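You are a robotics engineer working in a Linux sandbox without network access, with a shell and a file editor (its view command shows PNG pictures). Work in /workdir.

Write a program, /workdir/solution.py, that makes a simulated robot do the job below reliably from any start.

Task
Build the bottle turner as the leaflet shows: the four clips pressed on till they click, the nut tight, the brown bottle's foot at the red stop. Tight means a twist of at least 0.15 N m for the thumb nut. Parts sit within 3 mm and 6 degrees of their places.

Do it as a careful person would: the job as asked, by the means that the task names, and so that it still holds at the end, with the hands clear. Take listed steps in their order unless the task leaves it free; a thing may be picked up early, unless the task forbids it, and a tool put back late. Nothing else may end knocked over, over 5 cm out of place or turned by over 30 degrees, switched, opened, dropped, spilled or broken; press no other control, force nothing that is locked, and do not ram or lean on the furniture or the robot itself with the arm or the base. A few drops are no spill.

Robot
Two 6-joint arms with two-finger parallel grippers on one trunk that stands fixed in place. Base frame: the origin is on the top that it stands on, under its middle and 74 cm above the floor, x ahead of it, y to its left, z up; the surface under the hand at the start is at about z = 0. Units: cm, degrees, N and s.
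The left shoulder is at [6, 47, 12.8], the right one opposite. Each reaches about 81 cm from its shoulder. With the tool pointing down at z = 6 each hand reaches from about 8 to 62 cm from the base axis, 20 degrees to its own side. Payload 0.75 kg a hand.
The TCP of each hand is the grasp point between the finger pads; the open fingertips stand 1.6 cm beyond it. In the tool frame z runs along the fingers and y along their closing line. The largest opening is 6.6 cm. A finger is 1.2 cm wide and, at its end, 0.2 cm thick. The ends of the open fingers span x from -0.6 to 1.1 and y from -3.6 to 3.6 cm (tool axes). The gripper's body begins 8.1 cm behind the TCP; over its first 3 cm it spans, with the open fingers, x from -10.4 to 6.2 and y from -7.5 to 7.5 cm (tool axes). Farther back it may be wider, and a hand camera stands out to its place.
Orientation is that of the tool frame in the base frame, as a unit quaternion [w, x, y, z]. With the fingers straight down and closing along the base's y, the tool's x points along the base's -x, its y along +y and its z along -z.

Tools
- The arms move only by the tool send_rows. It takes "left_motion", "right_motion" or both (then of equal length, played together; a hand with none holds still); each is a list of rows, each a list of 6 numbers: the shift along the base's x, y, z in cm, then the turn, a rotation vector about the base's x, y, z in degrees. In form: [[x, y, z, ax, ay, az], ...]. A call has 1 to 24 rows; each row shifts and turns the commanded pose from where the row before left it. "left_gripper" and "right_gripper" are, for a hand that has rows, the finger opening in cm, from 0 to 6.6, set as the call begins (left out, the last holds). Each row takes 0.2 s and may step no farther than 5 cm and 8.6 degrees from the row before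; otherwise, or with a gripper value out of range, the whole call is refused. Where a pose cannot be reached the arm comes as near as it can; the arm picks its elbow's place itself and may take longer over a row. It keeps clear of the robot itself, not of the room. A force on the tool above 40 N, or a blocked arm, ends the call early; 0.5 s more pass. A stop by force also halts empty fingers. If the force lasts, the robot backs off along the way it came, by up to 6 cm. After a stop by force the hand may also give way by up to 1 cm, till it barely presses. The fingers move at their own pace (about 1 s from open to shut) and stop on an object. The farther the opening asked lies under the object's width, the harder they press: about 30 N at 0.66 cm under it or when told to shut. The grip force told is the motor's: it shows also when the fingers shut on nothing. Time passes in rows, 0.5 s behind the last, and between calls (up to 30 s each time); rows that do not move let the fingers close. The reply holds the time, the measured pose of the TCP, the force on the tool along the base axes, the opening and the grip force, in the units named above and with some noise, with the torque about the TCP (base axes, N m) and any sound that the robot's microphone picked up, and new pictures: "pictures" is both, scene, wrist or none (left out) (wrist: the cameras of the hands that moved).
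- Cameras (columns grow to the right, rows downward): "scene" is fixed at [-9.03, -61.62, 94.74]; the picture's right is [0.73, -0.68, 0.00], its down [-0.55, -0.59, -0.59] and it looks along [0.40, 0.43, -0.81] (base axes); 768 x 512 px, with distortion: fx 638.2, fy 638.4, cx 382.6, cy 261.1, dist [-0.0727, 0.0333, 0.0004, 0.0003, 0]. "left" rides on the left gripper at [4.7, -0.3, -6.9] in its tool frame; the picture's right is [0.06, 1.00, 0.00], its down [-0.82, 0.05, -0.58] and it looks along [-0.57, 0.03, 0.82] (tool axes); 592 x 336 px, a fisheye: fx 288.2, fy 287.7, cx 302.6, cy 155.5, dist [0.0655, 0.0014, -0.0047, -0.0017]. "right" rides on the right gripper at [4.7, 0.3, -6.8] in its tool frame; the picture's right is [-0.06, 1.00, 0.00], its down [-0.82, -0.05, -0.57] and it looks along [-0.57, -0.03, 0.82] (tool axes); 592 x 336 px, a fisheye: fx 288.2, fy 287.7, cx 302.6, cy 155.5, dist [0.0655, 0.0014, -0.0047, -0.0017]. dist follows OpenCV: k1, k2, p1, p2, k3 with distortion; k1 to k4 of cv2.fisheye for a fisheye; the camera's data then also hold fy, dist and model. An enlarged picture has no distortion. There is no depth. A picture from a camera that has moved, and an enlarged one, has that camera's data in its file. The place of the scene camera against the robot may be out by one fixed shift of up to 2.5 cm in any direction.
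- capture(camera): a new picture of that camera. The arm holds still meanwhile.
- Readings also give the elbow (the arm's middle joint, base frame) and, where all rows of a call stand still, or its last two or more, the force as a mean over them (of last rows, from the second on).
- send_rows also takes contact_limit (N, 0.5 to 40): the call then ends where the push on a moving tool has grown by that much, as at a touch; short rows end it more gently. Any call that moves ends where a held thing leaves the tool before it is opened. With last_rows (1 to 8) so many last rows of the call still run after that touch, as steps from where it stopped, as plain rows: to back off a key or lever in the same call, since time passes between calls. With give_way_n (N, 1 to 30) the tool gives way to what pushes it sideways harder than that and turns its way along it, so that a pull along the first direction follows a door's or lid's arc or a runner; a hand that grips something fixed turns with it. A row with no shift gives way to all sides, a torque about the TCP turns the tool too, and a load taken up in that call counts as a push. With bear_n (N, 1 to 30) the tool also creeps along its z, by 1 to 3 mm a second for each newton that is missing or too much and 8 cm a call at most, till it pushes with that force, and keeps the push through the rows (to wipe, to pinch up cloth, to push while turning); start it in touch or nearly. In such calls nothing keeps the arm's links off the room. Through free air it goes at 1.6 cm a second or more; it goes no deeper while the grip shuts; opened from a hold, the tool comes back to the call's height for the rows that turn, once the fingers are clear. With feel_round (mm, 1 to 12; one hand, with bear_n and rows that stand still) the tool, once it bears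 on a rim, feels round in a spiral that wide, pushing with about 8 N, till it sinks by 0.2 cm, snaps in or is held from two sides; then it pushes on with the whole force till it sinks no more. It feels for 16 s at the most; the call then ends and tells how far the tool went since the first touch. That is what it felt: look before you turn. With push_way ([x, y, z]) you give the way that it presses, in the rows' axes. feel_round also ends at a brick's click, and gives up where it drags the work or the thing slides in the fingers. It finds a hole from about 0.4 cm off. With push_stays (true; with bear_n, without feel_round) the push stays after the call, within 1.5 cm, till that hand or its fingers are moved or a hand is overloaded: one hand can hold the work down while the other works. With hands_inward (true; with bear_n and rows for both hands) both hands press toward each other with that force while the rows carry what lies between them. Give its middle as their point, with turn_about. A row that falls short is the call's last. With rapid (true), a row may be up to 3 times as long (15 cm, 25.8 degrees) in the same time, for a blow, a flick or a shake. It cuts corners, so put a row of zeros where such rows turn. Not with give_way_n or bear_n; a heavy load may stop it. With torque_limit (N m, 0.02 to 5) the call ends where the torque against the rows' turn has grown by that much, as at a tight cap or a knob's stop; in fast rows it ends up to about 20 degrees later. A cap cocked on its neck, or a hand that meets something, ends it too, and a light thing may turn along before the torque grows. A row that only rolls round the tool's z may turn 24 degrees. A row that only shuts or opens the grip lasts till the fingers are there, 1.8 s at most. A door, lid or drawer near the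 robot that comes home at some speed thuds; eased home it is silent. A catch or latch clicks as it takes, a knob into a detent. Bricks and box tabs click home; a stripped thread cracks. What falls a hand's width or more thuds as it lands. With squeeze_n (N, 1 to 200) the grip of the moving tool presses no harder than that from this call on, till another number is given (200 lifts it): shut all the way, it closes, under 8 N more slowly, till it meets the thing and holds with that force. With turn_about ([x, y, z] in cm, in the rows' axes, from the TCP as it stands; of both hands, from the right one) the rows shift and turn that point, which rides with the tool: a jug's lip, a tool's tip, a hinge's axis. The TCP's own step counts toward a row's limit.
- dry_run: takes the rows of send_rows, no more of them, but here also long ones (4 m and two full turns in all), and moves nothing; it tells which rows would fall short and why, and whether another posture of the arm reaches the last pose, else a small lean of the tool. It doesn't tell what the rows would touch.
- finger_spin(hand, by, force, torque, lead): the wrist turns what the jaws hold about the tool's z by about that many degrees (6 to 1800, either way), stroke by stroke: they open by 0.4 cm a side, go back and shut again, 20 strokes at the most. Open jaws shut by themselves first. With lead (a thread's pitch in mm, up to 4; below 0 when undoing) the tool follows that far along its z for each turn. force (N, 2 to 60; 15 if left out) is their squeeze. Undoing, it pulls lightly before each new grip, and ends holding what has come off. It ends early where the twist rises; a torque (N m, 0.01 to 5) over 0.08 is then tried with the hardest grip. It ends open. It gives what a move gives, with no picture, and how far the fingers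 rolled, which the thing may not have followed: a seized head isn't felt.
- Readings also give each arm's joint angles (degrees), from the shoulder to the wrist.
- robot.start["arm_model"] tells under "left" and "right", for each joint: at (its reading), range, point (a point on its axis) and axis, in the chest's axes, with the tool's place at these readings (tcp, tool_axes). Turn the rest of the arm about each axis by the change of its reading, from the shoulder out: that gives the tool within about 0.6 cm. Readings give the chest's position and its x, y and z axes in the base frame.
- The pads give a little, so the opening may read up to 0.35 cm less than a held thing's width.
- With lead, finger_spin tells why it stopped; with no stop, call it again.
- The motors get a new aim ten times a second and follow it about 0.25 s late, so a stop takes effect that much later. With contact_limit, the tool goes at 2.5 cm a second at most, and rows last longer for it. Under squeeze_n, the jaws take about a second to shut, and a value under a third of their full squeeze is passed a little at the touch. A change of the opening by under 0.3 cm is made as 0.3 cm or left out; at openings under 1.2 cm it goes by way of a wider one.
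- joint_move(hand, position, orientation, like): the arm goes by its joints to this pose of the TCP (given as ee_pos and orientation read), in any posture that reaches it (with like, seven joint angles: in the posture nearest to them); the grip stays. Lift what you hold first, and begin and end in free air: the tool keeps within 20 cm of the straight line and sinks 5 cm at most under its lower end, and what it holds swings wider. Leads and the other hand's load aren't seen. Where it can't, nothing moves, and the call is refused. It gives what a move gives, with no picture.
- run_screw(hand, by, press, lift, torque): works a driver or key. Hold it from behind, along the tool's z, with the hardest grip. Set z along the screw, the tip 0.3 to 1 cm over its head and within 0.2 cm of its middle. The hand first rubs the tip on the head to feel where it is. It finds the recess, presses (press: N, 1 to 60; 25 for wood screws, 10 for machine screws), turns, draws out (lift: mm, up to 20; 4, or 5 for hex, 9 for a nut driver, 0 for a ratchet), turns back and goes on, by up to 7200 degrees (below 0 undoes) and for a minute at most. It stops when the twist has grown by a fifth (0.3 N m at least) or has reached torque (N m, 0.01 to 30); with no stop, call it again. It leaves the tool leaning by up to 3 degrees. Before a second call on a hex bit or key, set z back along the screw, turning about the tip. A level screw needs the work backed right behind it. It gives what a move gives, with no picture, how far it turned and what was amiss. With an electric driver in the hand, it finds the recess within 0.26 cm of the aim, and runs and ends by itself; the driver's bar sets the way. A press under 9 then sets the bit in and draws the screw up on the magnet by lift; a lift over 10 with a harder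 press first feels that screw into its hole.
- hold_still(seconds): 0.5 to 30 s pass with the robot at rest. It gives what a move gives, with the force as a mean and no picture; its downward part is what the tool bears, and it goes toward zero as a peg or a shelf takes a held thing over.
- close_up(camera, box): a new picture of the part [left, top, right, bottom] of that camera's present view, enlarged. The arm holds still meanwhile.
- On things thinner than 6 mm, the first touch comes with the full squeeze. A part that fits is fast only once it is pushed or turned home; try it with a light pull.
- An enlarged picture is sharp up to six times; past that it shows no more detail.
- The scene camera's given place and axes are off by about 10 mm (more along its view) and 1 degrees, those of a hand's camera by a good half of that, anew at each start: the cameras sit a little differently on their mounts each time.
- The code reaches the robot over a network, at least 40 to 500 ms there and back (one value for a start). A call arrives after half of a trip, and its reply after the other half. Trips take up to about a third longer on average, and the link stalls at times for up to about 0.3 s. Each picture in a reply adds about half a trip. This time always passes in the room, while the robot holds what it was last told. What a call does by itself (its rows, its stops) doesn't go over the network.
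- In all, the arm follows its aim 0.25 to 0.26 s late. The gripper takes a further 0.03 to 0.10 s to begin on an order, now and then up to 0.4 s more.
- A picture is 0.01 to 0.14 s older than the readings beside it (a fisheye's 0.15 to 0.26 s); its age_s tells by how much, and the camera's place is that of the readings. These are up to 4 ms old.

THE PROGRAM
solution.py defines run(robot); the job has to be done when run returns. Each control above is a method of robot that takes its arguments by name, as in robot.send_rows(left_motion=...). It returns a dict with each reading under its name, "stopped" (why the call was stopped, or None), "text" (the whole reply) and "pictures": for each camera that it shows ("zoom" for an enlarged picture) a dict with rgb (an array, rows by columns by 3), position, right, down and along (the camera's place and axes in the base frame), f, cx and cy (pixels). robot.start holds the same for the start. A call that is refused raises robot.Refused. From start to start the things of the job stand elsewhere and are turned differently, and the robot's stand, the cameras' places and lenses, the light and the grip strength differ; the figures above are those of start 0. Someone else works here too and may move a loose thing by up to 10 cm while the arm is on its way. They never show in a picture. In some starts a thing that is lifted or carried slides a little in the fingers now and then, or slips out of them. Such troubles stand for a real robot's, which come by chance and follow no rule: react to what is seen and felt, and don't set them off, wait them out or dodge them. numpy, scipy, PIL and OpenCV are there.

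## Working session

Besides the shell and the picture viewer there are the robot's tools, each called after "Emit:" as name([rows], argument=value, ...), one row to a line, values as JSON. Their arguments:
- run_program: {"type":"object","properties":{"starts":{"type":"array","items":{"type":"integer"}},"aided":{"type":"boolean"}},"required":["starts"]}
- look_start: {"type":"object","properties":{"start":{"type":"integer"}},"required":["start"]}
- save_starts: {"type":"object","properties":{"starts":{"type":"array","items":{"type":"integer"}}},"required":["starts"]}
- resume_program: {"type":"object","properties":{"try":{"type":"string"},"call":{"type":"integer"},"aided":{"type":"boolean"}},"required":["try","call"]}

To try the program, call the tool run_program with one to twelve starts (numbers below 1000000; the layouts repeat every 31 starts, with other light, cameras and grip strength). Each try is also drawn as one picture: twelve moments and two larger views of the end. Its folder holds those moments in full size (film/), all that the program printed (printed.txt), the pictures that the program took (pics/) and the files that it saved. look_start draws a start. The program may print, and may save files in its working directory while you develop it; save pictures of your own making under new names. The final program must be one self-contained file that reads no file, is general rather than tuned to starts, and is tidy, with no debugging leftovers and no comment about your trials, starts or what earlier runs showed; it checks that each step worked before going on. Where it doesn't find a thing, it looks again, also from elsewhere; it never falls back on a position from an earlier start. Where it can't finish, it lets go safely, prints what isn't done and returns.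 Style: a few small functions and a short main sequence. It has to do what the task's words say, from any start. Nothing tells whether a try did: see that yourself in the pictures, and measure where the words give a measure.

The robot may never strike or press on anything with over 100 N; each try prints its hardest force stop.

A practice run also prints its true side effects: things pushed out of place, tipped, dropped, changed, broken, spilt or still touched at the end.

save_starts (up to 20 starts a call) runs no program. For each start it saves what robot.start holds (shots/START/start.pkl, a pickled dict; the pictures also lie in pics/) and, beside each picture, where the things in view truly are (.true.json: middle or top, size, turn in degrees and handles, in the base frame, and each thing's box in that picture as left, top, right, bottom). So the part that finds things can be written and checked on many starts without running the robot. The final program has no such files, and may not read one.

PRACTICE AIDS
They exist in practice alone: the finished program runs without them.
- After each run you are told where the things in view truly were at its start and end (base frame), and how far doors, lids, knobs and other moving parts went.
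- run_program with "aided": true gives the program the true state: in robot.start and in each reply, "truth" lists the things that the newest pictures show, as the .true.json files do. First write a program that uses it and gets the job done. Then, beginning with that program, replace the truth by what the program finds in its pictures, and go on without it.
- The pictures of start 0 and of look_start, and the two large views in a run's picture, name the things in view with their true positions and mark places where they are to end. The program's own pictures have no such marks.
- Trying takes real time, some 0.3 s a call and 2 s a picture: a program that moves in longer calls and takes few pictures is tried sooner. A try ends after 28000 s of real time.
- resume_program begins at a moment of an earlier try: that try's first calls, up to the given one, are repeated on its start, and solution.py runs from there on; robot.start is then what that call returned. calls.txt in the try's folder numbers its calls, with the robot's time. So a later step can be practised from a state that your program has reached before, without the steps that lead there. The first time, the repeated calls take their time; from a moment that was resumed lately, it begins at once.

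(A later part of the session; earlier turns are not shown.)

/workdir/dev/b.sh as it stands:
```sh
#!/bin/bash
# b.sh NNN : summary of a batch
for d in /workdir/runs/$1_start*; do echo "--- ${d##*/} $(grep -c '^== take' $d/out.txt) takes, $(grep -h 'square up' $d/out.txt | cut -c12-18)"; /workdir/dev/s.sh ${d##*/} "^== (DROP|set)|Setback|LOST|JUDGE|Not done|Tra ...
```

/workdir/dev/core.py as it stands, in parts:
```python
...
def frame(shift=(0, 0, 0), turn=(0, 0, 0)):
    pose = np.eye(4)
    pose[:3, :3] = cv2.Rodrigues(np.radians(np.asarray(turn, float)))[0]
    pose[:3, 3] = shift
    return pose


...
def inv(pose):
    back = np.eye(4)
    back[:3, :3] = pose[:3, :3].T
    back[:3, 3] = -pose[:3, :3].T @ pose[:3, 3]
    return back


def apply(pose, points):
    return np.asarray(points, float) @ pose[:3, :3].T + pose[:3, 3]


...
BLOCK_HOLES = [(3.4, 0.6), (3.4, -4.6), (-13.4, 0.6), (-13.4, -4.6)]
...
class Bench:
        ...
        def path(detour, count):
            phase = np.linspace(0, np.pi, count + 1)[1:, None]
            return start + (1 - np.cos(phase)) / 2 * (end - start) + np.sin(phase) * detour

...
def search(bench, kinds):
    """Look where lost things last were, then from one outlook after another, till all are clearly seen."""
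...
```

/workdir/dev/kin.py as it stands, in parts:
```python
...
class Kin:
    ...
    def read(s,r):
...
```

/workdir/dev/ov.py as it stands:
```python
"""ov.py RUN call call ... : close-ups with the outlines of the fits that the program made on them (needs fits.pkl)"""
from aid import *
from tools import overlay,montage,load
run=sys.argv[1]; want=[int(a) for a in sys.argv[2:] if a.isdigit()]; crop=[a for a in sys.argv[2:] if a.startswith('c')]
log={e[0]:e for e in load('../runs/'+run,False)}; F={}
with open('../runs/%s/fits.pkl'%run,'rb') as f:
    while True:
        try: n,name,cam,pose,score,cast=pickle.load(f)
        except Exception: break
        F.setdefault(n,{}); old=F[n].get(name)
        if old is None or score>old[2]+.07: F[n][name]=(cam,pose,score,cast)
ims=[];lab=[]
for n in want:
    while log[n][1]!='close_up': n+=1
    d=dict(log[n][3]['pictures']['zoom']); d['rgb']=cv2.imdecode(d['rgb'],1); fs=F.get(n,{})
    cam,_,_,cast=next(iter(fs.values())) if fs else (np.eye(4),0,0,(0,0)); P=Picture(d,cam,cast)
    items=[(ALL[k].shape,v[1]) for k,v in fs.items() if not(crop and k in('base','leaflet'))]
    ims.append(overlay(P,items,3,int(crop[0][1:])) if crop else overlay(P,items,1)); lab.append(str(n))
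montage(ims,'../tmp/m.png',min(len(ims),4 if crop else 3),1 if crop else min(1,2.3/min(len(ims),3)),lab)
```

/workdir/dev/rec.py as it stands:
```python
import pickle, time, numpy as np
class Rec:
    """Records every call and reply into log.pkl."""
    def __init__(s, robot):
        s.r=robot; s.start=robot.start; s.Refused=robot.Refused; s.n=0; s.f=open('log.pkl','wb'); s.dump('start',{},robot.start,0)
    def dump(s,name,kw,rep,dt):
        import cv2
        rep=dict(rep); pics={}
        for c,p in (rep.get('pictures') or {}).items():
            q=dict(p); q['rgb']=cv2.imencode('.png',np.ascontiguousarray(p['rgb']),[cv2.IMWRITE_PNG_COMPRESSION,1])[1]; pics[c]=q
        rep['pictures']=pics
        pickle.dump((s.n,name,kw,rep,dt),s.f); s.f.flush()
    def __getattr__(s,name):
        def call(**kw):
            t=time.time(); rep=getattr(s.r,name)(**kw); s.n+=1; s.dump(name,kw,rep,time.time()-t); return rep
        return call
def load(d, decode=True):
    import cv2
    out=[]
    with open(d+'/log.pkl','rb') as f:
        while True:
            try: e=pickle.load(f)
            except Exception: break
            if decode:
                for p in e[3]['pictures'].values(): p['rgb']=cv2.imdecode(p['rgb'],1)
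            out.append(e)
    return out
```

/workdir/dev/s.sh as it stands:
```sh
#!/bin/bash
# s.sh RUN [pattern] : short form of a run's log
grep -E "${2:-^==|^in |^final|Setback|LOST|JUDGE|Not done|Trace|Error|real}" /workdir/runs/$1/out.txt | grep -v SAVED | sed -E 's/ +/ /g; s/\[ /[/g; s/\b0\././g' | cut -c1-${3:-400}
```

Emit:
run_program(starts=[112,113,114,115,116,117,118,119,120,121,122,123], aided=true)

```text
start 112: the program ran to its end; ended at 1807 s after 968 calls; force stops 1, the hardest at 43 N; side effects: none; picture: runs/046_start112/film.png
truly, at the start (base frame, cm): turner base middle [30.7, 3.3, 2.3], turned -84.0 degrees; bearing block middle [35.7, 40.1, 2.5], turned -118.0 degrees; bearing block middle [38.3, 30.3, 2.5], turned -125.0 degrees; bearing block middle [19.1, 34.8, 2.5], turned -83.0 degrees; bearing block middle [31.7, 29.6, 2.5], turned -78.0 degrees; roller middle [46.3, 38.7, 2.3], turned -103.0 degrees; roller middle [52.5, 37.3, 2.3], turned -103.0 degrees; small brown bottle middle [47.3, -36.6, 3.7], turned -94.0 degrees; stop peg middle [37.0, -21.5, 4.7], turned 90.0 degrees; hopper post middle [36.9, -28.2, 7.2], turned -90.0 degrees; hopper arm middle [26.1, -37.1, 0.6], turned 170.0 degrees; sand hopper middle [36.9, -36.0, 3.7], turned 90.0 degrees; catch pan middle [29.3, -21.7, 1.5], turned -98.0 degrees; bearing clip middle [28.7, 44.3, 0.7], turned -68.0 degrees; bearing clip middle [17.5, 28.1, 0.7], turned -81.0 degrees; bearing clip middle [14.3, 32.7, 0.7], turned -70.0 degrees
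truly, at the end (base frame, cm): turner base middle [30.7, 3.3, 2.3], turned -84.0 degrees; bearing block middle [26.4, -0.6, 3.7], turned 95.0 degrees; bearing block middle [30.1, 16.6, 3.7], turned -84.0 degrees; bearing block middle [24.8, 16.2, 3.7], turned -85.0 degrees; bearing block middle [31.8, -0.1, 3.7], turned -84.0 degrees; roller middle [25.6, 7.8, 5.4], turned 95.0 degrees; roller middle [31.0, 8.3, 5.4], turned 96.0 degrees; small brown bottle middle [28.8, 3.2, 8.7], turned -84.0 degrees; stop peg middle [27.7, 14.0, 5.4], turned -172.0 degrees; hopper post middle [36.9, -4.0, 7.9], turned -84.0 degrees; hopper arm middle [33.0, -4.3, 13.3], turned -86.0 degrees; sand hopper middle [29.4, -4.6, 14.5], turned 36.0 degrees; catch pan middle [29.8, -6.8, 2.7], turned -84.0 degrees; bearing clip middle [24.8, 16.2, 6.0], turned -85.0 degrees; bearing clip middle [31.9, -0.1, 6.0], turned 96.0 degrees; bearing clip middle [30.1, 16.6, 6.0], turned 95.0 degrees

start 113: the program ran to its end; ended at 1288 s after 801 calls; force stops 0; side effects: none; picture: runs/046_start113/film.png
truly, at the start (base frame, cm): turner base middle [36.3, 3.9, 2.3], turned -95.0 degrees; bearing block middle [28.3, 50.7, 2.5], turned -114.0 degrees; bearing block middle [19.6, 27.1, 2.5], turned -80.0 degrees; bearing block middle [28.8, 37.7, 2.5], turned -99.0 degrees; bearing block middle [29.1, 24.1, 2.5], turned -84.0 degrees; roller middle [36.4, 34.1, 2.3], turned -89.0 degrees; roller middle [42.8, 34.2, 2.3], turned -89.0 degrees; small brown bottle middle [45.7, -35.8, 3.7], turned -99.0 degrees; stop peg middle [35.0, -25.1, 4.7], turned 80.0 degrees; hopper post middle [33.8, -31.7, 7.2], turned -100.0 degrees; hopper arm middle [24.7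, -38.0, 0.6], turned -164.0 degrees; sand hopper middle [32.5, -39.4, 3.7], turned 80.0 degrees; catch pan middle [13.6, -10.2, 1.5], turned -114.0 degrees; bearing clip middle [33.8, 49.5, 0.7], turned -113.0 degrees; bearing clip middle [13.3, 28.0, 0.7], turned -120.0 degrees; bearing clip middle [22.6, 35.2, 0.7], turned -56.0 degrees
truly, at the end (base frame, cm): turner base middle [36.3, 3.9, 2.3], turned -95.0 degrees; bearing block middle [31.3, 0.9, 3.8], turned 85.0 degrees; bearing block middle [36.7, 0.4, 3.8], turned -94.0 degrees; bearing block middle [38.1, 17.2, 3.8], turned -94.0 degrees; bearing block middle [32.6, 17.6, 3.8], turned -95.0 degrees; roller middle [37.6, 8.9, 5.4], turned -94.0 degrees; roller middle [31.8, 9.3, 5.4], turned -95.0 degrees; small brown bottle middle [34.3, 4.0, 8.6], turned -94.0 degrees; stop peg middle [35.1, 15.0, 5.4], turned 142.0 degrees; hopper post middle [41.1, -4.3, 7.9], turned -95.0 degrees; hopper arm middle [37.1, -3.9, 13.3], turned -96.0 degrees; sand hopper middle [33.5, -3.6, 14.5], turned 127.0 degrees; catch pan middle [33.5, -5.9, 2.7], turned -94.0 degrees; bearing clip middle [38.2, 17.2, 6.1], turned 86.0 degrees; bearing clip middle [36.9, 0.4, 6.1], turned -94.0 degrees; bearing clip middle [31.2, 0.9, 6.1], turned -94.0 degrees

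start 114: the program ran to its end; ended at 1340 s after 792 calls; force stops 0; side effects: none; picture: runs/046_start114/film.png
truly, at the start (base frame, cm): turner base middle [35.8, -3.5, 2.3], turned -79.0 degrees; bearing block middle [30.7, 40.1, 2.5], turned -60.0 degrees; bearing block middle [30.4, 33.2, 2.5], turned -113.0 degrees; bearing block middle [24.7, 26.6, 2.5], turned -94.0 degrees; bearing block middle [18.5, 7.0, 2.5], turned -59.0 degrees; roller middle [37.4, 28.3, 2.3], turned -90.0 degrees; roller middle [43.8, 28.3, 2.3], turned -90.0 degrees; small brown bottle middle [51.7, -44.9, 3.7], turned -126.0 degrees; stop peg middle [36.1, -35.3, 4.7], turned 90.0 degrees; hopper post middle [36.1, -42.0, 7.2], turned -90.0 degrees; hopper arm middle [25.4, -44.0, 0.6], turned -179.0 degrees; sand hopper middle [36.2, -49.8, 3.7], turned 90.0 degrees; catch pan middle [17.1, -23.5, 1.5], turned -102.0 degrees; bearing clip middle [17.5, 33.7, 0.7], turned -110.0 degrees; bearing clip middle [23.9, 31.4, 0.7], turned -70.0 degrees; bearing clip middle [20.3, 12.1, 0.7], turned -110.0 degrees
truly, at the end (base frame, cm): turner base middle [35.8, -3.6, 2.3], turned -79.0 degrees; bearing block middle [31.8, -7.7, 3.7], turned -79.0 degrees; bearing block middle [28.8, 8.8, 3.7], turned -79.0 degrees; bearing block middle [34.0, 9.7, 3.7], turned -79.0 degrees; bearing block middle [37.1, -6.7, 3.7], turned -79.0 degrees; roller middle [35.6, 1.5, 5.4], turned -79.0 degrees; roller middle [30.3, 0.5, 5.4], turned -79.0 degrees; small brown bottle middle [33.9, -3.9, 8.7], turned -79.0 degrees; stop peg middle [31.8, 6.9, 5.4], turned 163.0 degrees; hopper post middle [42.5, -10.2, 7.9], turned -79.0 degrees; hopper arm middle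 [38.7, -10.9, 13.3], turned -80.0 degrees; sand hopper middle [35.1, -11.5, 14.5], turned 147.0 degrees; catch pan middle [35.7, -13.8, 2.7], turned -79.0 degrees; bearing clip middle [31.8, -7.7, 6.0], turned 101.0 degrees; bearing clip middle [37.2, -6.7, 6.1], turned 101.0 degrees; bearing clip middle [34.0, 9.7, 6.0], turned -78.0 degrees

start 115: the program ran to its end; ended at 1486 s after 874 calls; force stops 0; side effects: none; picture: runs/046_start115/film.png
truly, at the start (base frame, cm): turner base middle [34.6, 11.5, 2.3], turned -88.0 degrees; bearing block middle [18.8, 47.1, 2.5], turned -99.0 degrees; bearing block middle [28.4, 46.9, 2.5], turned -107.0 degrees; bearing block middle [23.6, 30.6, 2.5], turned -81.0 degrees; bearing block middle [27.8, 34.1, 2.5], turned -117.0 degrees; roller middle [40.1, 41.9, 2.3], turned -99.0 degrees; roller middle [46.4, 41.0, 2.3], turned -99.0 degrees; small brown bottle middle [48.7, -26.4, 3.7], turned -112.0 degrees; stop peg middle [34.5, -17.9, 4.7], turned 85.0 degrees; hopper post middle [33.9, -24.6, 7.2], turned -95.0 degrees; hopper arm middle [25.0, -26.7, 0.6], turned 171.0 degrees; sand hopper middle [33.2, -32.4, 3.7], turned 85.0 degrees; catch pan middle [21.4, -7.6, 1.5], turned -89.0 degrees; bearing clip middle [23.1, 53.8, 0.7], turned -99.0 degrees; bearing clip middle [30.1, 50.8, 0.7], turned -104.0 degrees; bearing clip middle [21.3, 42.2, 0.7], turned -89.0 degrees
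truly, at the end (base frame, cm): turner base middle [34.6, 11.5, 2.3], turned -88.0 degrees; bearing block middle [29.5, 24.8, 3.7], turned -88.0 degrees; bearing block middle [35.4, 8.2, 3.8], turned -88.0 degrees; bearing block middle [30.0, 8.0, 3.7], turned -88.0 degrees; bearing block middle [34.8, 24.9, 3.7], turned -88.0 degrees; roller middle [35.2, 16.5, 5.4], turned 92.0 degrees; roller middle [29.7, 16.3, 5.4], turned 92.0 degrees; small brown bottle middle [32.6, 11.2, 8.7], turned -88.0 degrees; hopper post middle [40.2, 3.9, 7.9], turned -88.0 degrees; hopper arm middle [36.3, 3.8, 13.3], turned -90.0 degrees; sand hopper middle [32.6, 3.8, 14.5], turned 103.0 degrees; catch pan middle [32.9, 1.5, 2.7], turned -88.0 degrees; bearing clip middle [30.0, 8.0, 6.0], turned 92.0 degrees; bearing clip middle [34.8, 24.9, 6.0], turned 92.0 degrees; bearing clip middle [35.5, 8.2, 6.1], turned 92.0 degrees; bearing clip middle [29.5, 24.8, 6.0], turned -88.0 degrees

start 116: the program ran to its end; ended at 1476 s after 866 calls; force stops 0; side effects: none; picture: runs/046_start116/film.png
truly, at the start (base frame, cm): turner base middle [29.0, 4.9, 2.3], turned -99.0 degrees; bearing block middle [18.0, 36.8, 2.5], turned -116.0 degrees; bearing block middle [28.6, 36.8, 2.5], turned -93.0 degrees; bearing block middle [31.6, 33.0, 2.5], turned -93.0 degrees; bearing block middle [33.9, 24.4, 2.5], turned -92.0 degrees; roller middle [43.4, 36.1, 2.3], turned -78.0 degrees; roller middle [49.6, 37.4, 2.3], turned -78.0 degrees; small brown bottle middle [43.6, -28.3, 3.7], turned -95.0 degrees; stop peg middle [34.5, -25.1, 4.7], turned 87.0 degrees; hopper post middle [34.1, -31.8, 7.2], turned -93.0 degrees; hopper arm middle [24.0,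 -34.7, 0.6], turned 171.0 degrees; sand hopper middle [33.7, -39.6, 3.7], turned 87.0 degrees; catch pan middle [20.2, -21.8, 1.5], turned -67.0 degrees; bearing clip middle [20.7, 47.9, 0.7], turned -56.0 degrees; bearing clip middle [23.4, 38.8, 0.7], turned -85.0 degrees; bearing clip middle [12.9, 28.6, 0.7], turned -111.0 degrees
truly, at the end (base frame, cm): turner base middle [29.0, 4.9, 2.3], turned -99.0 degrees; bearing block middle [26.5, 18.9, 3.7], turned -99.0 degrees; bearing block middle [31.7, 18.1, 3.7], turned -98.0 degrees; bearing block middle [23.9, 2.3, 3.7], turned -99.0 degrees; bearing block middle [29.2, 1.4, 3.8], turned -99.0 degrees; roller middle [30.5, 9.6, 5.4], turned -98.0 degrees; roller middle [25.1, 10.5, 5.4], turned -99.0 degrees; small brown bottle middle [27.1, 5.3, 8.6], turned -98.0 degrees; stop peg middle [28.8, 16.1, 5.4], turned -179.0 degrees; hopper post middle [33.1, -3.6, 7.9], turned -99.0 degrees; hopper arm middle [29.2, -2.9, 13.3], turned -101.0 degrees; sand hopper middle [25.6, -2.3, 14.5], turned 125.0 degrees; catch pan middle [25.5, -4.6, 2.7], turned -99.0 degrees; bearing clip middle [29.3, 1.4, 6.1], turned -98.0 degrees; bearing clip middle [26.5, 18.9, 6.0], turned 81.0 degrees; bearing clip middle [23.8, 2.3, 6.0], turned -99.0 degrees

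start 117: the program ran to its end; ended at 1309 s after 824 calls; force stops 0; side effects: none; picture: runs/046_start117/film.png
truly, at the start (base frame, cm): turner base middle [35.2, -3.2, 2.3], turned -78.0 degrees; bearing block middle [28.6, 37.8, 2.5], turned -107.0 degrees; bearing block middle [30.5, 31.9, 2.5], turned -101.0 degrees; bearing block middle [19.5, 25.2, 2.5], turned -70.0 degrees; bearing block middle [17.5, 5.1, 2.5], turned -124.0 degrees; roller middle [41.1, 32.1, 2.3], turned -119.0 degrees; roller middle [46.6, 29.0, 2.3], turned -119.0 degrees; small brown bottle middle [57.9, -40.1, 3.7], turned -54.0 degrees; stop peg middle [34.9, -35.4, 4.7], turned 91.0 degrees; hopper post middle [35.1, -42.1, 7.2], turned -89.0 degrees; hopper arm middle [25.3, -48.7, 0.6], turned 171.0 degrees; sand hopper middle [35.3, -49.9, 3.7], turned 91.0 degrees; catch pan middle [20.9, -27.8, 1.5], turned -57.0 degrees; bearing clip middle [14.3, 30.6, 0.7], turned -109.0 degrees; bearing clip middle [26.2, 27.8, 0.7], turned -119.0 degrees; bearing clip middle [30.7, 18.5, 0.7], turned -93.0 degrees
truly, at the end (base frame, cm): turner base middle [35.2, -3.2, 2.3], turned -78.0 degrees; bearing block middle [27.8, 8.9, 3.7], turned -78.0 degrees; bearing block middle [31.3, -7.5, 3.8], turned -78.0 degrees; bearing block middle [33.0, 10.0, 3.7], turned -77.0 degrees; bearing block middle [36.6, -6.4, 3.7], turned -78.0 degrees; roller middle [29.5, 0.6, 5.4], turned 102.0 degrees; roller middle [34.9, 1.8, 5.4], turned 103.0 degrees; small brown bottle middle [33.3, -3.6, 8.6], turned -77.0 degrees; stop peg middle [30.9, 7.1, 5.4], turned 159.0 degrees; hopper post middle [42.1, -9.7, 7.9], turned -78.0 degrees; hopper arm middle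 [38.3, -10.3, 13.3], turned -81.0 degrees; sand hopper middle [34.6, -11.0, 14.5], turned 160.0 degrees; catch pan middle [35.3, -13.5, 2.7], turned -78.0 degrees; bearing clip middle [36.7, -6.3, 6.1], turned 103.0 degrees; bearing clip middle [31.2, -7.5, 6.1], turned -78.0 degrees; bearing clip middle [33.0, 10.0, 6.0], turned -78.0 degrees

start 118: the program ran to its end; ended at 1694 s after 849 calls; force stops 0; side effects: none; picture: runs/046_start118/film.png
truly, at the start (base frame, cm): turner base middle [36.2, 6.9, 2.3], turned -65.0 degrees; bearing block middle [30.7, 46.4, 2.5], turned -60.0 degrees; bearing block middle [19.3, 41.2, 2.5], turned -116.0 degrees; bearing block middle [28.4, 36.9, 2.5], turned -125.0 degrees; bearing block middle [29.4, 29.1, 2.5], turned -86.0 degrees; roller middle [39.7, 37.8, 2.3], turned -75.0 degrees; roller middle [45.9, 39.5, 2.3], turned -75.0 degrees; small brown bottle middle [54.1, -31.9, 3.7], turned -83.0 degrees; stop peg middle [34.1, -19.4, 4.7], turned 95.0 degrees; hopper post middle [34.7, -26.1, 7.2], turned -85.0 degrees; hopper arm middle [27.0, -37.9, 0.6], turned -176.0 degrees; sand hopper middle [35.4, -33.8, 3.7], turned 95.0 degrees; catch pan middle [14.8, -15.1, 1.5], turned -121.0 degrees; bearing clip middle [18.0, 46.4, 0.7], turned -57.0 degrees; bearing clip middle [31.3, 32.6, 0.7], turned -85.0 degrees; bearing clip middle [20.2, 35.5, 0.7], turned -117.0 degrees
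truly, at the end (base frame, cm): turner base middle [36.2, 6.9, 2.3], turned -65.0 degrees; bearing block middle [33.4, 1.8, 3.7], turned -66.0 degrees; bearing block middle [26.4, 17.1, 3.7], turned -66.0 degrees; bearing block middle [31.2, 19.3, 3.7], turned 115.0 degrees; bearing block middle [38.2, 4.1, 3.8], turned -65.0 degrees; roller middle [34.7, 11.9, 5.4], turned -65.0 degrees; roller middle [29.9, 9.4, 5.4], turned -66.0 degrees; small brown bottle middle [34.3, 6.2, 8.7], turned -65.0 degrees; stop peg middle [29.8, 16.1, 5.4], turned 175.0 degrees; hopper post middle [44.3, 2.0, 7.9], turned -65.0 degrees; hopper arm middle [40.8, 0.3, 13.3], turned -65.0 degrees; sand hopper middle [37.4, -1.3, 14.5], turned 131.0 degrees; catch pan middle [38.5, -3.0, 2.7], turned -65.0 degrees; bearing clip middle [38.4, 4.1, 6.1], turned 114.0 degrees; bearing clip middle [31.2, 19.3, 6.0], turned -65.0 degrees; bearing clip middle [33.3, 1.8, 6.0], turned 114.0 degrees

start 119: the program ran to its end; ended at 1330 s after 845 calls; force stops 0; side effects: none; picture: runs/046_start119/film.png
truly, at the start (base frame, cm): turner base middle [36.8, 4.5, 2.3], turned -104.0 degrees; bearing block middle [30.1, 50.4, 2.5], turned -88.0 degrees; bearing block middle [32.0, 43.5, 2.5], turned -92.0 degrees; bearing block middle [32.7, 34.5, 2.5], turned -104.0 degrees; bearing block middle [17.4, 24.7, 2.5], turned -84.0 degrees; roller middle [47.1, 38.0, 2.3], turned -78.0 degrees; roller middle [53.4, 39.4, 2.3], turned -78.0 degrees; small brown bottle middle [50.7, -32.2, 3.7], turned -126.0 degrees; stop peg middle [33.8, -20.7, 4.7], turned 89.0 degrees; hopper post middle [33.7, -27.4, 7.2], turned -91.0 degrees; hopper arm middle [23.2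, -32.1, 0.6], turned -146.0 degrees; sand hopper middle [33.6, -35.2, 3.7], turned 89.0 degrees; catch pan middle [18.5, -12.5, 1.5], turned -70.0 degrees; bearing clip middle [23.2, 48.6, 0.7], turned -86.0 degrees; bearing clip middle [15.0, 36.5, 0.7], turned -77.0 degrees; bearing clip middle [12.7, 23.3, 0.7], turned -118.0 degrees
truly, at the end (base frame, cm): turner base middle [36.8, 4.5, 2.3], turned -104.0 degrees; bearing block middle [36.6, 1.0, 3.8], turned -104.0 degrees; bearing block middle [31.4, 2.4, 3.8], turned -104.0 degrees; bearing block middle [40.7, 17.3, 3.8], turned -104.0 degrees; bearing block middle [35.5, 18.6, 3.7], turned -104.0 degrees; roller middle [38.8, 9.0, 5.4], turned -104.0 degrees; roller middle [33.3, 10.4, 5.4], turned -105.0 degrees; small brown bottle middle [34.8, 5.0, 8.6], turned -104.0 degrees; stop peg middle [37.5, 15.7, 5.4], turned 141.0 degrees; hopper post middle [40.1, -4.3, 7.9], turned -104.0 degrees; hopper arm middle [36.3, -3.3, 13.3], turned -105.0 degrees; sand hopper middle [32.8, -2.4, 14.5], turned 122.0 degrees; catch pan middle [32.4, -4.6, 2.7], turned -104.0 degrees; bearing clip middle [36.8, 1.0, 6.1], turned -103.0 degrees; bearing clip middle [31.2, 2.4, 6.1], turned 76.0 degrees; bearing clip middle [40.8, 17.3, 6.1], turned -105.0 degrees

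start 120: the program ran to its end; ended at 1303 s after 793 calls; force stops 0; side effects: none; picture: runs/046_start120/film.png
truly, at the start (base frame, cm): turner base middle [34.5, 1.5, 2.3], turned -97.0 degrees; bearing block middle [26.3, 50.1, 2.5], turned -76.0 degrees; bearing block middle [18.8, 26.4, 2.5], turned -108.0 degrees; bearing block middle [35.4, 26.1, 2.5], turned -123.0 degrees; bearing block middle [32.5, 22.3, 2.5], turned -92.0 degrees; roller middle [43.8, 38.8, 2.3], turned -88.0 degrees; roller middle [50.2, 39.1, 2.3], turned -88.0 degrees; small brown bottle middle [46.4, -36.5, 3.7], turned -87.0 degrees; stop peg middle [33.0, -24.7, 4.7], turned 98.0 degrees; hopper post middle [33.9, -31.3, 7.2], turned -82.0 degrees; hopper arm middle [23.4, -33.4, 0.6], turned -151.0 degrees; sand hopper middle [34.9, -39.1, 3.7], turned 98.0 degrees; catch pan middle [13.0, -8.2, 1.5], turned -106.0 degrees; bearing clip middle [37.2, 35.3, 0.7], turned -117.0 degrees; bearing clip middle [18.0, 33.3, 0.7], turned -87.0 degrees; bearing clip middle [21.5, 37.4, 0.7], turned -99.0 degrees
truly, at the end (base frame, cm): turner base middle [34.5, 1.5, 2.3], turned -97.0 degrees; bearing block middle [31.6, 15.4, 3.7], turned -98.0 degrees; bearing block middle [34.8, -2.0, 3.8], turned -97.0 degrees; bearing block middle [37.0, 14.7, 3.8], turned -97.0 degrees; bearing block middle [29.4, -1.2, 3.8], turned -98.0 degrees; roller middle [36.0, 6.2, 5.4], turned -97.0 degrees; roller middle [30.4, 7.0, 5.4], turned -98.0 degrees; small brown bottle middle [32.5, 1.6, 8.6], turned -97.0 degrees; stop peg middle [34.0, 12.7, 5.4], turned 178.0 degrees; hopper post middle [38.9, -6.9, 7.9], turned -97.0 degrees; hopper arm middle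 [35.0, -6.4, 13.3], turned -98.0 degrees; sand hopper middle [31.4, -5.9, 14.5], turned 137.0 degrees; catch pan middle [31.2, -8.1, 2.7], turned -98.0 degrees; bearing clip middle [34.9, -2.0, 6.1], turned -97.0 degrees; bearing clip middle [37.1, 14.7, 6.1], turned 83.0 degrees; bearing clip middle [29.3, -1.2, 6.1], turned 83.0 degrees

start 121: the program ran to its end; ended at 1355 s after 842 calls; force stops 0; side effects: none; picture: runs/046_start121/film.png
truly, at the start (base frame, cm): turner base middle [37.4, 1.4, 2.3], turned -88.0 degrees; bearing block middle [32.0, 43.1, 2.5], turned -114.0 degrees; bearing block middle [35.9, 35.5, 2.5], turned -80.0 degrees; bearing block middle [29.6, 20.8, 2.5], turned -61.0 degrees; bearing block middle [19.2, 27.7, 2.5], turned -81.0 degrees; roller middle [47.3, 39.8, 2.3], turned -118.0 degrees; roller middle [52.9, 36.8, 2.3], turned -118.0 degrees; small brown bottle middle [55.2, -33.5, 3.7], turned -86.0 degrees; stop peg middle [33.3, -21.5, 4.7], turned 99.0 degrees; hopper post middle [34.3, -28.1, 7.2], turned -81.0 degrees; hopper arm middle [26.1, -28.5, 0.6], turned -173.0 degrees; sand hopper middle [35.5, -35.8, 3.7], turned 99.0 degrees; catch pan middle [17.2, -20.1, 1.5], turned -61.0 degrees; bearing clip middle [20.9, 49.3, 0.7], turned -82.0 degrees; bearing clip middle [26.8, 37.0, 0.7], turned -72.0 degrees; bearing clip middle [25.2, 31.2, 0.7], turned -86.0 degrees
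truly, at the end (base frame, cm): turner base middle [37.4, 1.4, 2.3], turned -88.0 degrees; bearing block middle [37.7, 14.9, 3.7], turned -88.0 degrees; bearing block middle [32.4, 14.7, 3.7], turned -88.0 degrees; bearing block middle [38.3, -1.9, 3.8], turned -88.0 degrees; bearing block middle [32.9, -2.1, 3.7], turned -88.0 degrees; roller middle [38.1, 6.4, 5.4], turned 92.0 degrees; roller middle [32.6, 6.2, 5.4], turned 91.0 degrees; small brown bottle middle [35.5, 1.6, 8.6], turned -88.0 degrees; stop peg middle [35.1, 12.4, 5.4], turned 153.0 degrees; hopper post middle [43.1, -6.2, 7.9], turned -88.0 degrees; hopper arm middle [39.1, -6.3, 13.3], turned -89.0 degrees; sand hopper middle [35.4, -6.4, 14.5], turned 129.0 degrees; catch pan middle [35.8, -8.6, 2.7], turned -88.0 degrees; bearing clip middle [38.4, -1.9, 6.1], turned 92.0 degrees; bearing clip middle [32.4, 14.7, 6.0], turned -89.0 degrees; bearing clip middle [37.7, 14.9, 6.0], turned -89.0 degrees

start 122: the program ran to its end; ended at 1668 s after 923 calls; force stops 0; side effects: none; picture: runs/046_start122/film.png
truly, at the start (base frame, cm): turner base middle [32.8, 3.9, 2.3], turned -104.0 degrees; bearing block middle [18.0, 37.4, 2.5], turned -92.0 degrees; bearing block middle [28.7, 41.4, 2.5], turned -112.0 degrees; bearing block middle [19.2, 31.3, 2.5], turned -93.0 degrees; bearing block middle [41.4, 23.8, 2.5], turned -101.0 degrees; roller middle [40.3, 38.9, 2.3], turned -96.0 degrees; roller middle [46.6, 38.2, 2.3], turned -96.0 degrees; small brown bottle middle [45.6, -33.2, 3.7], turned -113.0 degrees; stop peg middle [33.8, -26.6, 4.7], turned 92.0 degrees; hopper post middle [34.0, -33.2, 7.2], turned -88.0 degrees; hopper arm middle [25.8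, -36.1, 0.6], turned -157.0 degrees; sand hopper middle [34.2, -41.0, 3.7], turned 92.0 degrees; catch pan middle [17.5, -22.2, 1.5], turned -65.0 degrees; bearing clip middle [29.1, 45.8, 0.7], turned -103.0 degrees; bearing clip middle [31.0, 29.5, 0.7], turned -106.0 degrees; bearing clip middle [14.6, 26.3, 0.7], turned -109.0 degrees
truly, at the end (base frame, cm): turner base middle [32.8, 3.9, 2.3], turned -104.0 degrees; bearing block middle [31.6, 18.0, 3.7], turned -105.0 degrees; bearing block middle [32.6, 0.5, 3.8], turned -104.0 degrees; bearing block middle [27.4, 1.8, 3.7], turned -105.0 degrees; bearing block middle [36.7, 16.7, 3.7], turned -104.0 degrees; roller middle [34.8, 8.7, 5.4], turned -104.0 degrees; roller middle [29.4, 9.9, 5.4], turned -105.0 degrees; small brown bottle middle [30.9, 4.4, 8.6], turned -104.0 degrees; stop peg middle [33.6, 15.1, 5.4], turned 171.0 degrees; hopper post middle [36.1, -5.0, 7.9], turned -104.0 degrees; hopper arm middle [32.3, -4.0, 13.3], turned -105.0 degrees; sand hopper middle [28.7, -3.1, 14.5], turned 128.0 degrees; catch pan middle [28.4, -5.2, 2.7], turned -104.0 degrees; bearing clip middle [27.3, 1.8, 6.0], turned 76.0 degrees; bearing clip middle [32.8, 0.4, 6.1], turned -104.0 degrees; bearing clip middle [31.6, 18.0, 6.0], turned -105.0 degrees

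start 123: the program ran to its end; ended at 1431 s after 819 calls; force stops 0; side effects: none; picture: runs/046_start123/film.png
truly, at the start (base frame, cm): turner base middle [39.1, 2.5, 2.3], turned -93.0 degrees; bearing block middle [28.3, 44.4, 2.5], turned -80.0 degrees; bearing block middle [24.0, 36.8, 2.5], turned -92.0 degrees; bearing block middle [28.9, 23.2, 2.5], turned -129.0 degrees; bearing block middle [21.7, 17.1, 2.5], turned -85.0 degrees; roller middle [38.3, 35.7, 2.3], turned -98.0 degrees; roller middle [44.6, 34.9, 2.3], turned -98.0 degrees; small brown bottle middle [53.0, -29.7, 3.7], turned -105.0 degrees; stop peg middle [33.7, -22.3, 4.7], turned 99.0 degrees; hopper post middle [34.8, -28.9, 7.2], turned -81.0 degrees; hopper arm middle [27.2, -27.9, 0.6], turned 177.0 degrees; sand hopper middle [36.1, -36.6, 3.7], turned 99.0 degrees; catch pan middle [14.9, -20.5, 1.5], turned -55.0 degrees; bearing clip middle [18.8, 43.8, 0.7], turned -54.0 degrees; bearing clip middle [29.0, 33.7, 0.7], turned -71.0 degrees; bearing clip middle [10.4, 29.9, 0.7], turned -124.0 degrees
truly, at the end (base frame, cm): turner base middle [39.1, 2.5, 2.3], turned -93.0 degrees; bearing block middle [35.3, 16.1, 3.7], turned -93.0 degrees; bearing block middle [34.3, -0.7, 3.7], turned -94.0 degrees; bearing block middle [40.6, 15.8, 3.7], turned -93.0 degrees; bearing block middle [39.6, -1.0, 3.7], turned -93.0 degrees; roller middle [40.1, 7.3, 5.4], turned -93.0 degrees; roller middle [34.7, 7.6, 5.4], turned -94.0 degrees; small brown bottle middle [37.2, 2.7, 8.7], turned -93.0 degrees; stop peg middle [37.8, 13.6, 5.4], turned 164.0 degrees; hopper post middle [44.1, -5.7, 7.9], turned -93.0 degrees; hopper arm middle [40.1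, -5.4, 13.3], turned -94.0 degrees; sand hopper middle [36.5, -5.2, 14.5], turned 137.0 degrees; catch pan middle [36.6, -7.3, 2.7], turned -93.0 degrees; bearing clip middle [39.6, -1.0, 6.0], turned 87.0 degrees; bearing clip middle [40.6, 15.8, 6.0], turned -93.0 degrees; bearing clip middle [34.2, -0.7, 6.0], turned 87.0 degrees
```

```bash
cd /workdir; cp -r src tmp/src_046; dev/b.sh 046
```

```text
--- 046_start112 28 takes,  0.1042
== DROP lie clip [31.98 26.99 3.54 37. 24.89 89.92] 274
LOST clip [31.85 27.13 12.16] None 
Setback: the clip lies otherwise than it seemed.
== DROP lie clip [23.96 27.02 3.71 30.26 42.45 72.37] 340
LOST clip [23.69 27.31 12.66] None heard: snap
== DROP lie clip [24.01 27.02 3.64 54.95 53.01 -142.28] 407
LOST clip [23.83 27.15 12.59] None heard: snap
== set down clip [16. 18. 1.45]
== set down clip [16. 18. .]
Setback: the fingers missed the clip.
== set down clip [16. 18. 1.45]
== set down clip [16. 9. 1.45]
== set down clip [16. -9. .]
Setback: the hand was held up on its way.
== set down clip [16. -18. .]
Setback: the clip needs another grip.
== DROP lie hopper [23.92 -26.99 2.91 46.02 23.88 -58.91] 918
LOST hopper [23.53 -26.94 12.3 ] None 
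JUDGE(mm) 15 arm -0,-2,-1 y-2 t1; hopp -1,-1,-1 t1; 
--- 046_start113 17 takes,  0.3020
JUDGE(mm) 15 bloc 1,-3,1 y0 t3 !!; roll 0,-4,-0 y0 t32 !!; arm -1,-2,-1 y-1 t1; hopp -1,-1,-1 t1; clip 0,3,0 y1 t4 !!; 
--- 046_start114 18 takes,  0.2221
Setback: the clip can't be brought to its place as it is held.
== set down clip [16. -9. .]
Setback: the clip needs another grip.
JUDGE(mm) 15 arm -1,-2,-1 y-1 t1; hopp -2,-2,-1 t1; 
--- 046_start115 21 takes,  0.2244
== set down clip [24. 36. .]
Setback: the hopper arm isn't where it was.
== set down hopper arm [16. -9. .6]
== set down thumb nut [16. . .]
JUDGE(mm) 15 arm -0,-2,-1 y-2 t1; hopp -2,-3,-1 t1 !!; 
--- 046_start116 20 takes,  0.2314
Setback: the clip isn't where it was.
== set down clip [16. 27. .]
== set down thumb nut [16. -27. .]
JUDGE(mm) 15 arm -1,-2,-1 y-2 t1; hopp -2,-2,-1 t1; 
--- 046_start117 18 takes,  0.4830
Setback: the clip can't be brought to its place as it is held.
== set down clip [16. -9. .]
Setback: the clip needs another grip.
JUDGE(mm) 15 arm -2,-1,-1 y-3 t1; hopp -3,-2,-1 t1 !!; 
--- 046_start118 20 takes,  -0.071
== set down clip [16. 18. .]
Setback: the hopper arm isn't where it was.
== set down thumb nut [24. -18. .]
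JUDGE(mm) 15 arm 1,-3,-1 y0 t1 !!; hopp 1,-4,-1 t1 !!; 
--- 046_start119 19 takes,  0.2493
LOST roller [53.67 39.21 6.49] 
== set down clip [24. 27. .]
JUDGE(mm) 15 arm -1,-2,-1 y-1 t1; hopp -1,-2,-1 t1; clip -0,-3,0 y0 t4 !!; 
--- 046_start120 18 takes,  0.1843
== set down clip [32. 27. .]
JUDGE(mm) 15 roll 2,3,-0 y0 t7 !!; arm -0,-2,-1 y-1 t1; hopp -1,-2,-1 t1; clip -0,4,0 y0 t4 !!; 
--- 046_start121 20 takes,  0.2655
LOST roller [52.61 33.59 17.94] 
Setback: the clip isn't where it was.
== set down clip [32. 36. .]
JUDGE(mm) 15 arm -0,-2,-1 y-1 t1; hopp -1,-3,-1 t1; 
--- 046_start122 18 takes,  0.3154
== set down thumb nut [16. -27. .]
JUDGE(mm) 15 arm -0,-2,-1 y-1 t1; hopp -0,-3,-1 t1 !!; 
--- 046_start123 19 takes,  0.1696
== set down clip [24. 9. .]
Setback: the hopper arm isn't where it was.
JUDGE(mm) 15 arm 0,-2,-1 y-1 t1; hopp 0,-2,-1 t1; 
```

```bash
cd /workdir/dev; cat > r4.py <<'EOF'
from aid import *
from rec import load
for run in sys.argv[1:]:
    L=load('../runs/'+run,False); sv={int(l.split()[3]):int(l.split()[2]) for l in open('../runs/%s/out.txt'%run) if 'SAVED' in l}
    last={}; out=[]
    for n,name,kw,rep,_ in L:
        if not rep['pictures'] or n<sv[9]: continue
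        T=rep.get('truth') or []; b=[t for t in T if t['name']=='turner base']
        if not b: continue
        B=frame([*b[0]['centre'][:2],0],[0,0,b[0]['yaw']]); ch=False
        for t in T:
            if t['name']=='bearing block':
                c=apply(inv(B),t['centre']); k=int(np.argmin([np.hypot(c[0]-x,c[1]-y) for x,y in BLOCK_HOLES]))
                if abs(last.get(k,0)-t['tilt'])>=2: ch=True; last[k]=t['tilt']
        if ch: s=max(k for k,v in sv.items() if v<=n); out.append('s%d+%d:%s'%(s,n-sv[s],''.join(str(last.get(k,0)) for k in range(4))))
    print(run,'bottle step has',sv[20]-sv[19],'calls',' '.join(out))
EOF
python3 r4.py 046_start113 046_start119 046_start120 046_start114 046_start116 046_start123;  F='s/ +/ /g; s/\[ /[/g; s/\b0\././g'; for s in 113 120 123; do awk '/insert bottle/{f=1} /SAVED/{f=0} f' ../runs/046_start$s/out.txt | sed -E "$F" | grep -E "^( sink|in |final)" | tail -5; done
```

```text
046_start113 bottle step has 47 calls s11+24:0020 s12+0:0000 s13+26:0200 s14+0:0000 s15+29:2000 s16+0:0000 s19+41:5755 s19+44:5555 s21+131:5553
046_start119 bottle step has 48 calls s19+45:2300 s20+34:2320 s21+0:4320 s21+54:4340
046_start120 bottle step has 38 calls s19+32:4543 s21+28:4343 s21+108:4341
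046_start114 bottle step has 34 calls s21+95:2000
046_start116 bottle step has 43 calls s19+40:2020 s20+0:4020 s21+72:4000
046_start123 bottle step has 41 calls s19+38:0200 s21+27:0000
 sink 0 [-.04 .11 .31 .42 .14 .08] [.5, -3.2, 4.9] 
 sink 4 [-.04 .11 .26 .09 .44 .14] [7.2, 8.1, 12.8] 
in [-.01 .18 .29 -.21 -.14 .18]
final .57 .52 939 [.16 .35 .16 -1.17 -1.31 -1.01] .58 [.36 .35 .22 7.48 -4.17 -.97]
final .47 .49 905 [.04 .05 -.1 -.91 .04 .48] .54 [-.11 .14 -.29 2.01 .87 .57]
 sink 0 [-.06 -.01 .35 .09 .38 -.06] [-.9, -2.1, .7] 
 sink 4 [.17 .05 -.2 -.01 -.28 .11] [-.8, -2.3, 1.7] 
in [.07 -.04 -.38 -.19 .62 .12]
final .44 .39 896 [.13 .21 -.25 .14 1.4 -1.52] .49 [.77 .21 .49 -2.78 -4.25 -1.3 ]
final .47 .49 851 [.13 .15 -.24 -.78 .46 -.45] .51 
 sink 0 [.08 .04 .22 -. .11 -.31] [1.6, 3.7, 2.9] 
 sink 0 [.04 .05 .16 -.01 .27 -.32] [-6.3, -10.5, -2.6] 
 sink 4 [.05 -.02 -.02 .01 -.14 .1 ] [-6.5, -10.1, -.4] 
in [. -.06 -.04 -.15 -.17 .18]
final .41 .52 857 [.08 -.03 .04 -1.73 -.16 .18] .54 
```

```bash
cd /workdir/dev; cat > r5.py <<'EOF'
from aid import *
from rec import load
import re
for d in sorted(glob.glob('../runs/04[3-9]*')+glob.glob('../runs/038*')+glob.glob('../runs/05*')):
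    if len(sys.argv)>1 and not any(a in d for a in sys.argv[1:]): continue
    if not os.path.exists(d+'/out.txt'): continue
    txt=open(d+'/out.txt').read()
    if 'insert bottle' not in txt: continue
    seg=txt.split('insert bottle')[-1].split('SAVED')[0]; g=lambda l:np.array(l.split('[')[1].split(']')[0].split(),float)
    ins=[g(l) for l in seg.splitlines() if l.startswith('in ')]; fin=[(l.split()[2],g(l)) for l in seg.splitlines() if l.startswith('final')]; held=[l.split()[1] for l in seg.splitlines() if l.startswith('held')]
    J=[l for l in txt.splitlines() if 'JUDGE' in l][0]; b=re.search(r'bott (\S+) y(\S+)',J); p=re.search(r'peg (\S+) t(\d+)',J); bl=re.findall(r'bloc \S+ y\S+ t(\d+)',J)
    print(d.split('start')[1],'gap %+.1f'%(.5+int(b.group(1).split(',')[0])-int(p.group(1).split(',')[0])),'pegt',p.group(2),'blk',''.join(bl),'in',ins[-1][[0,2]],'fin',[(s,float(f[0])) for s,f in fin],'held',held[-1])
EOF
python3 r5.py; python3 - <<'EOF'
import json
for t in json.load(open('/workdir/shots/0/pics/000_scene.true.json')) if False else []: pass
import glob
f=glob.glob('/workdir/shots/0/**/*scene*.true.json',recursive=True)[0]; T=json.load(open(f)); T=T if isinstance(T,list) else T.get('things',T)
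for t in T:
    if t['name'] in('small brown bottle','stop peg'): print({k:v for k,v in t.items() if k!='box'})
EOF
```

```text
62 gap -0.5 pegt 0 blk 0011 in [-0.04  0.18] fin [('0.58', -0.09)] held 0.60
70 gap -0.5 pegt 0 blk 0420 in [0.12 0.18] fin [('0.59', -0.09)] held 0.63
72 gap -0.5 pegt 0 blk 1400 in [ 0.04 -0.09] fin [('0.51', -0.09)] held 0.60
74 gap +0.5 pegt 0 blk 010 in [-0.08 -0.04] fin [('0.60', 0.03)] held 0.56
77 gap +0.5 pegt 0 blk 0014 in [-0.03 -0.01] fin [('0.56', -0.07)] held 0.66
79 gap -0.5 pegt 0 blk 1031 in [-0.03 -0.14] fin [('0.61', 0.14)] held 0.65
80 gap +2.5 pegt 0 blk 0001 in [0.15 0.12] fin [('0.51', -0.04)] held 0.54
82 gap +0.5 pegt 0 blk 4441 in [-0.08  0.13] fin [('0.54', 0.11)] held 0.68
84 gap +3.5 pegt 0 blk 0400 in [0.16 0.05] fin [('0.62', 0.18)] held 0.51
86 gap +0.5 pegt 0 blk 0104 in [-0.1   0.11] fin [('0.65', -0.09)] held 0.64
88 gap +0.5 pegt 0 blk 4000 in [0.13 0.07] fin [('0.58', 0.13)] held 0.67
100 gap +0.5 pegt 0 blk 0040 in [-0.04  0.05] fin [('0.61', 0.06), ('0.54', -0.05)] held 0.71
101 gap +1.5 pegt 0 blk 0000 in [0.06 0.13] fin [('0.60', 0.06)] held 0.59
105 gap +0.5 pegt 0 blk 3111 in [-0.21  0.12] fin [('0.57', -0.16)] held 0.57
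106 gap -0.5 pegt 0 blk 2444 in [-0.15 -0.02] fin [('0.52', 0.04)] held 0.65
108 gap +0.5 pegt 1 blk 0001 in [-0.13  0.  ] fin [('0.59', -0.15)] held 0.62
109 gap +1.5 pegt 0 blk 0040 in [0.06 0.07] fin [('0.63', 0.07)] held 0.64
111 gap -0.5 pegt 2 blk 4001 in [-0.22  0.04] fin [('0.51', -0.18)] held 0.58
112 gap +0.5 pegt 0 blk 1002 in [0.01 0.09] fin [('0.55', -0.01)] held 0.69
113 gap +1.5 pegt 0 blk 4443 in [-0.01  0.29] fin [('0.52', 0.16), ('0.49', 0.04)] held 0.72
114 gap +1.5 pegt 0 blk 0003 in [0.07 0.09] fin [('0.57', 0.15)] held 0.68
115 gap +4.5 pegt 0 blk 0410 in [0.16 0.14] fin [('0.60', 0.22)] held 0.59
116 gap +0.5 pegt 0 blk 0014 in [ 0.05 -0.05] fin [('0.52', 0.05)] held 0.60
117 gap +0.5 pegt 0 blk 1403 in [0.08 0.08] fin [('0.58', 0.08)] held 0.65
118 gap -0.5 pegt 0 blk 0004 in [-0.07  0.08] fin [('0.51', 0.03)] held 0.57
119 gap +0.5 pegt 0 blk 4440 in [0.03 0.1 ] fin [('0.50', 0.09)] held 0.72
120 gap +3.5 pegt 0 blk 1444 in [ 0.07 -0.38] fin [('0.39', 0.13), ('0.49', 0.13)] held 0.54
121 gap -0.5 pegt 1 blk 0042 in [-0.09  0.15] fin [('0.58', -0.12)] held 0.71
122 gap +1.5 pegt 0 blk 0420 in [0.04 0.01] fin [('0.56', -0.06)] held 0.68
123 gap -0.5 pegt 0 blk 0101 in [ 0.   -0.04] fin [('0.52', 0.08)] held 0.70
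{'name': 'small brown bottle', 'centre': [51.8, -45.1, 3.7], 'size': [20.0, 5.8, 5.8], 'yaw': -122.0, 'tilt': 0, 'foot_top_z': [0.8, 6.7]}
{'name': 'stop peg', 'centre': [33.5, -28.7, 4.7], 'size': [1.8, 1.8, 8.4], 'yaw': 99.0, 'tilt': 0, 'foot_top_z': [0.5, 8.9]}
```

```bash
cd /workdir/dev; F='s/ +/ /g; s/\[ /[/g; s/\b0\././g'; awk '/take bottle/{f=1} /SAVED/{f=0} f' ../runs/046_start115/out.txt | sed -E "$F" | grep -v "^base"| cut -c1-100; N=$(grep "take bottle" ../runs/046_start115/out.txt | awk '{print $NF}'); M=$(grep "SAVED .* 20 mount" ../runs/046_start115/out.txt | awk '{print $3}'); L=$(grep close_up ../runs/046_start115/calls.txt | awk -v a=$N -v b=$M '$1>a && $1<=b {print $1}' | tr '\n' ' '); echo $L; set -- $L; python3 ov.py 046_start115 $1 $2 $3 ${@: -3}
```

```text
== take bottle right cost 1.6 lean 36 5.8 6.6 [48.8 -26.93 3.7 ] 866.4 539
see .77 .68 911 [-.44 .61 -.11 -.5 .33 -.04]
 settle 1 [.07 -.01 -.02]
see .81 .76 975 [.01 -.01 .04 -.09 -.01 . ]
 settle 1 [.04 .05 -.02]
 settle 1 [. -.01 . ]
grip 5.72 [.01 . . .16 -.3 .1 ]
== insert bottle effort .3 549
held .60 .58 569 [.01 .02 .03 -.02 1.37 -.45] 
held .62 .58 569 [. -. -. -.13 .05 .34] 
held .60 .60 594 [-.01 -. -. -.04 -.47 .85] 
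held .60 .60 571 [.01 -. -.01 -.48 -.59 -.41] 
held .60 .54 588 [-.01 -. -. -.16 -.88 .64] 
held .53 .53 587 [-.02 -.01 .01 .21 .17 .53] 
 hover [1.28 -.03 5.36 -.06 -.5 .22]
held .60 .55 586 [.01 .01 -.02 -.42 -.11 -.56] 
 hover [.84 -.06 5.06 .14 .09 -.01]
held .59 .57 600 [-. . . -.21 -.04 .07] 
 hover [.83 -.08 4.03 -.31 -.05 -.14]
 settle 0 [.08 -. .12]
 sink 0 [.75 .03 3.52 .05 .1 -.09] [-4.3, -6.8, -1.1] 
 sink 0 [.57 .1 3.25 .34 .27 -.27] [2.1, 2.1, 1.8] 
 sink 0 [.6 -. 2.91 .22 .02 .19] [1.5, 1.4, 1.0] 
 sink 0 [.5 .02 2.13 -.03 .03 -.08] [1.9, .7, 1.4] 
 sink 0 [.23 -.01 1.54 .18 .28 -.24] [1.7, 2.7, 1.3] 
 sink 0 [.21 .02 .67 -.14 -.38 -.15] [-7.5, -13.3, -1.8] 
 sink 0 [.13 -.01 .13 .27 .02 .31] [.7, 1.0, 2.3] 
held .59 .56 601 [. -. -. . -.19 .21] 
in [.16 -.19 .14 .25 .36 -.01]
final .60 .60 887 [.22 .09 -.12 -.83 -.09 .62] .57 
543 545 552 555 558 561 564 567 573 580 582 591 594
```

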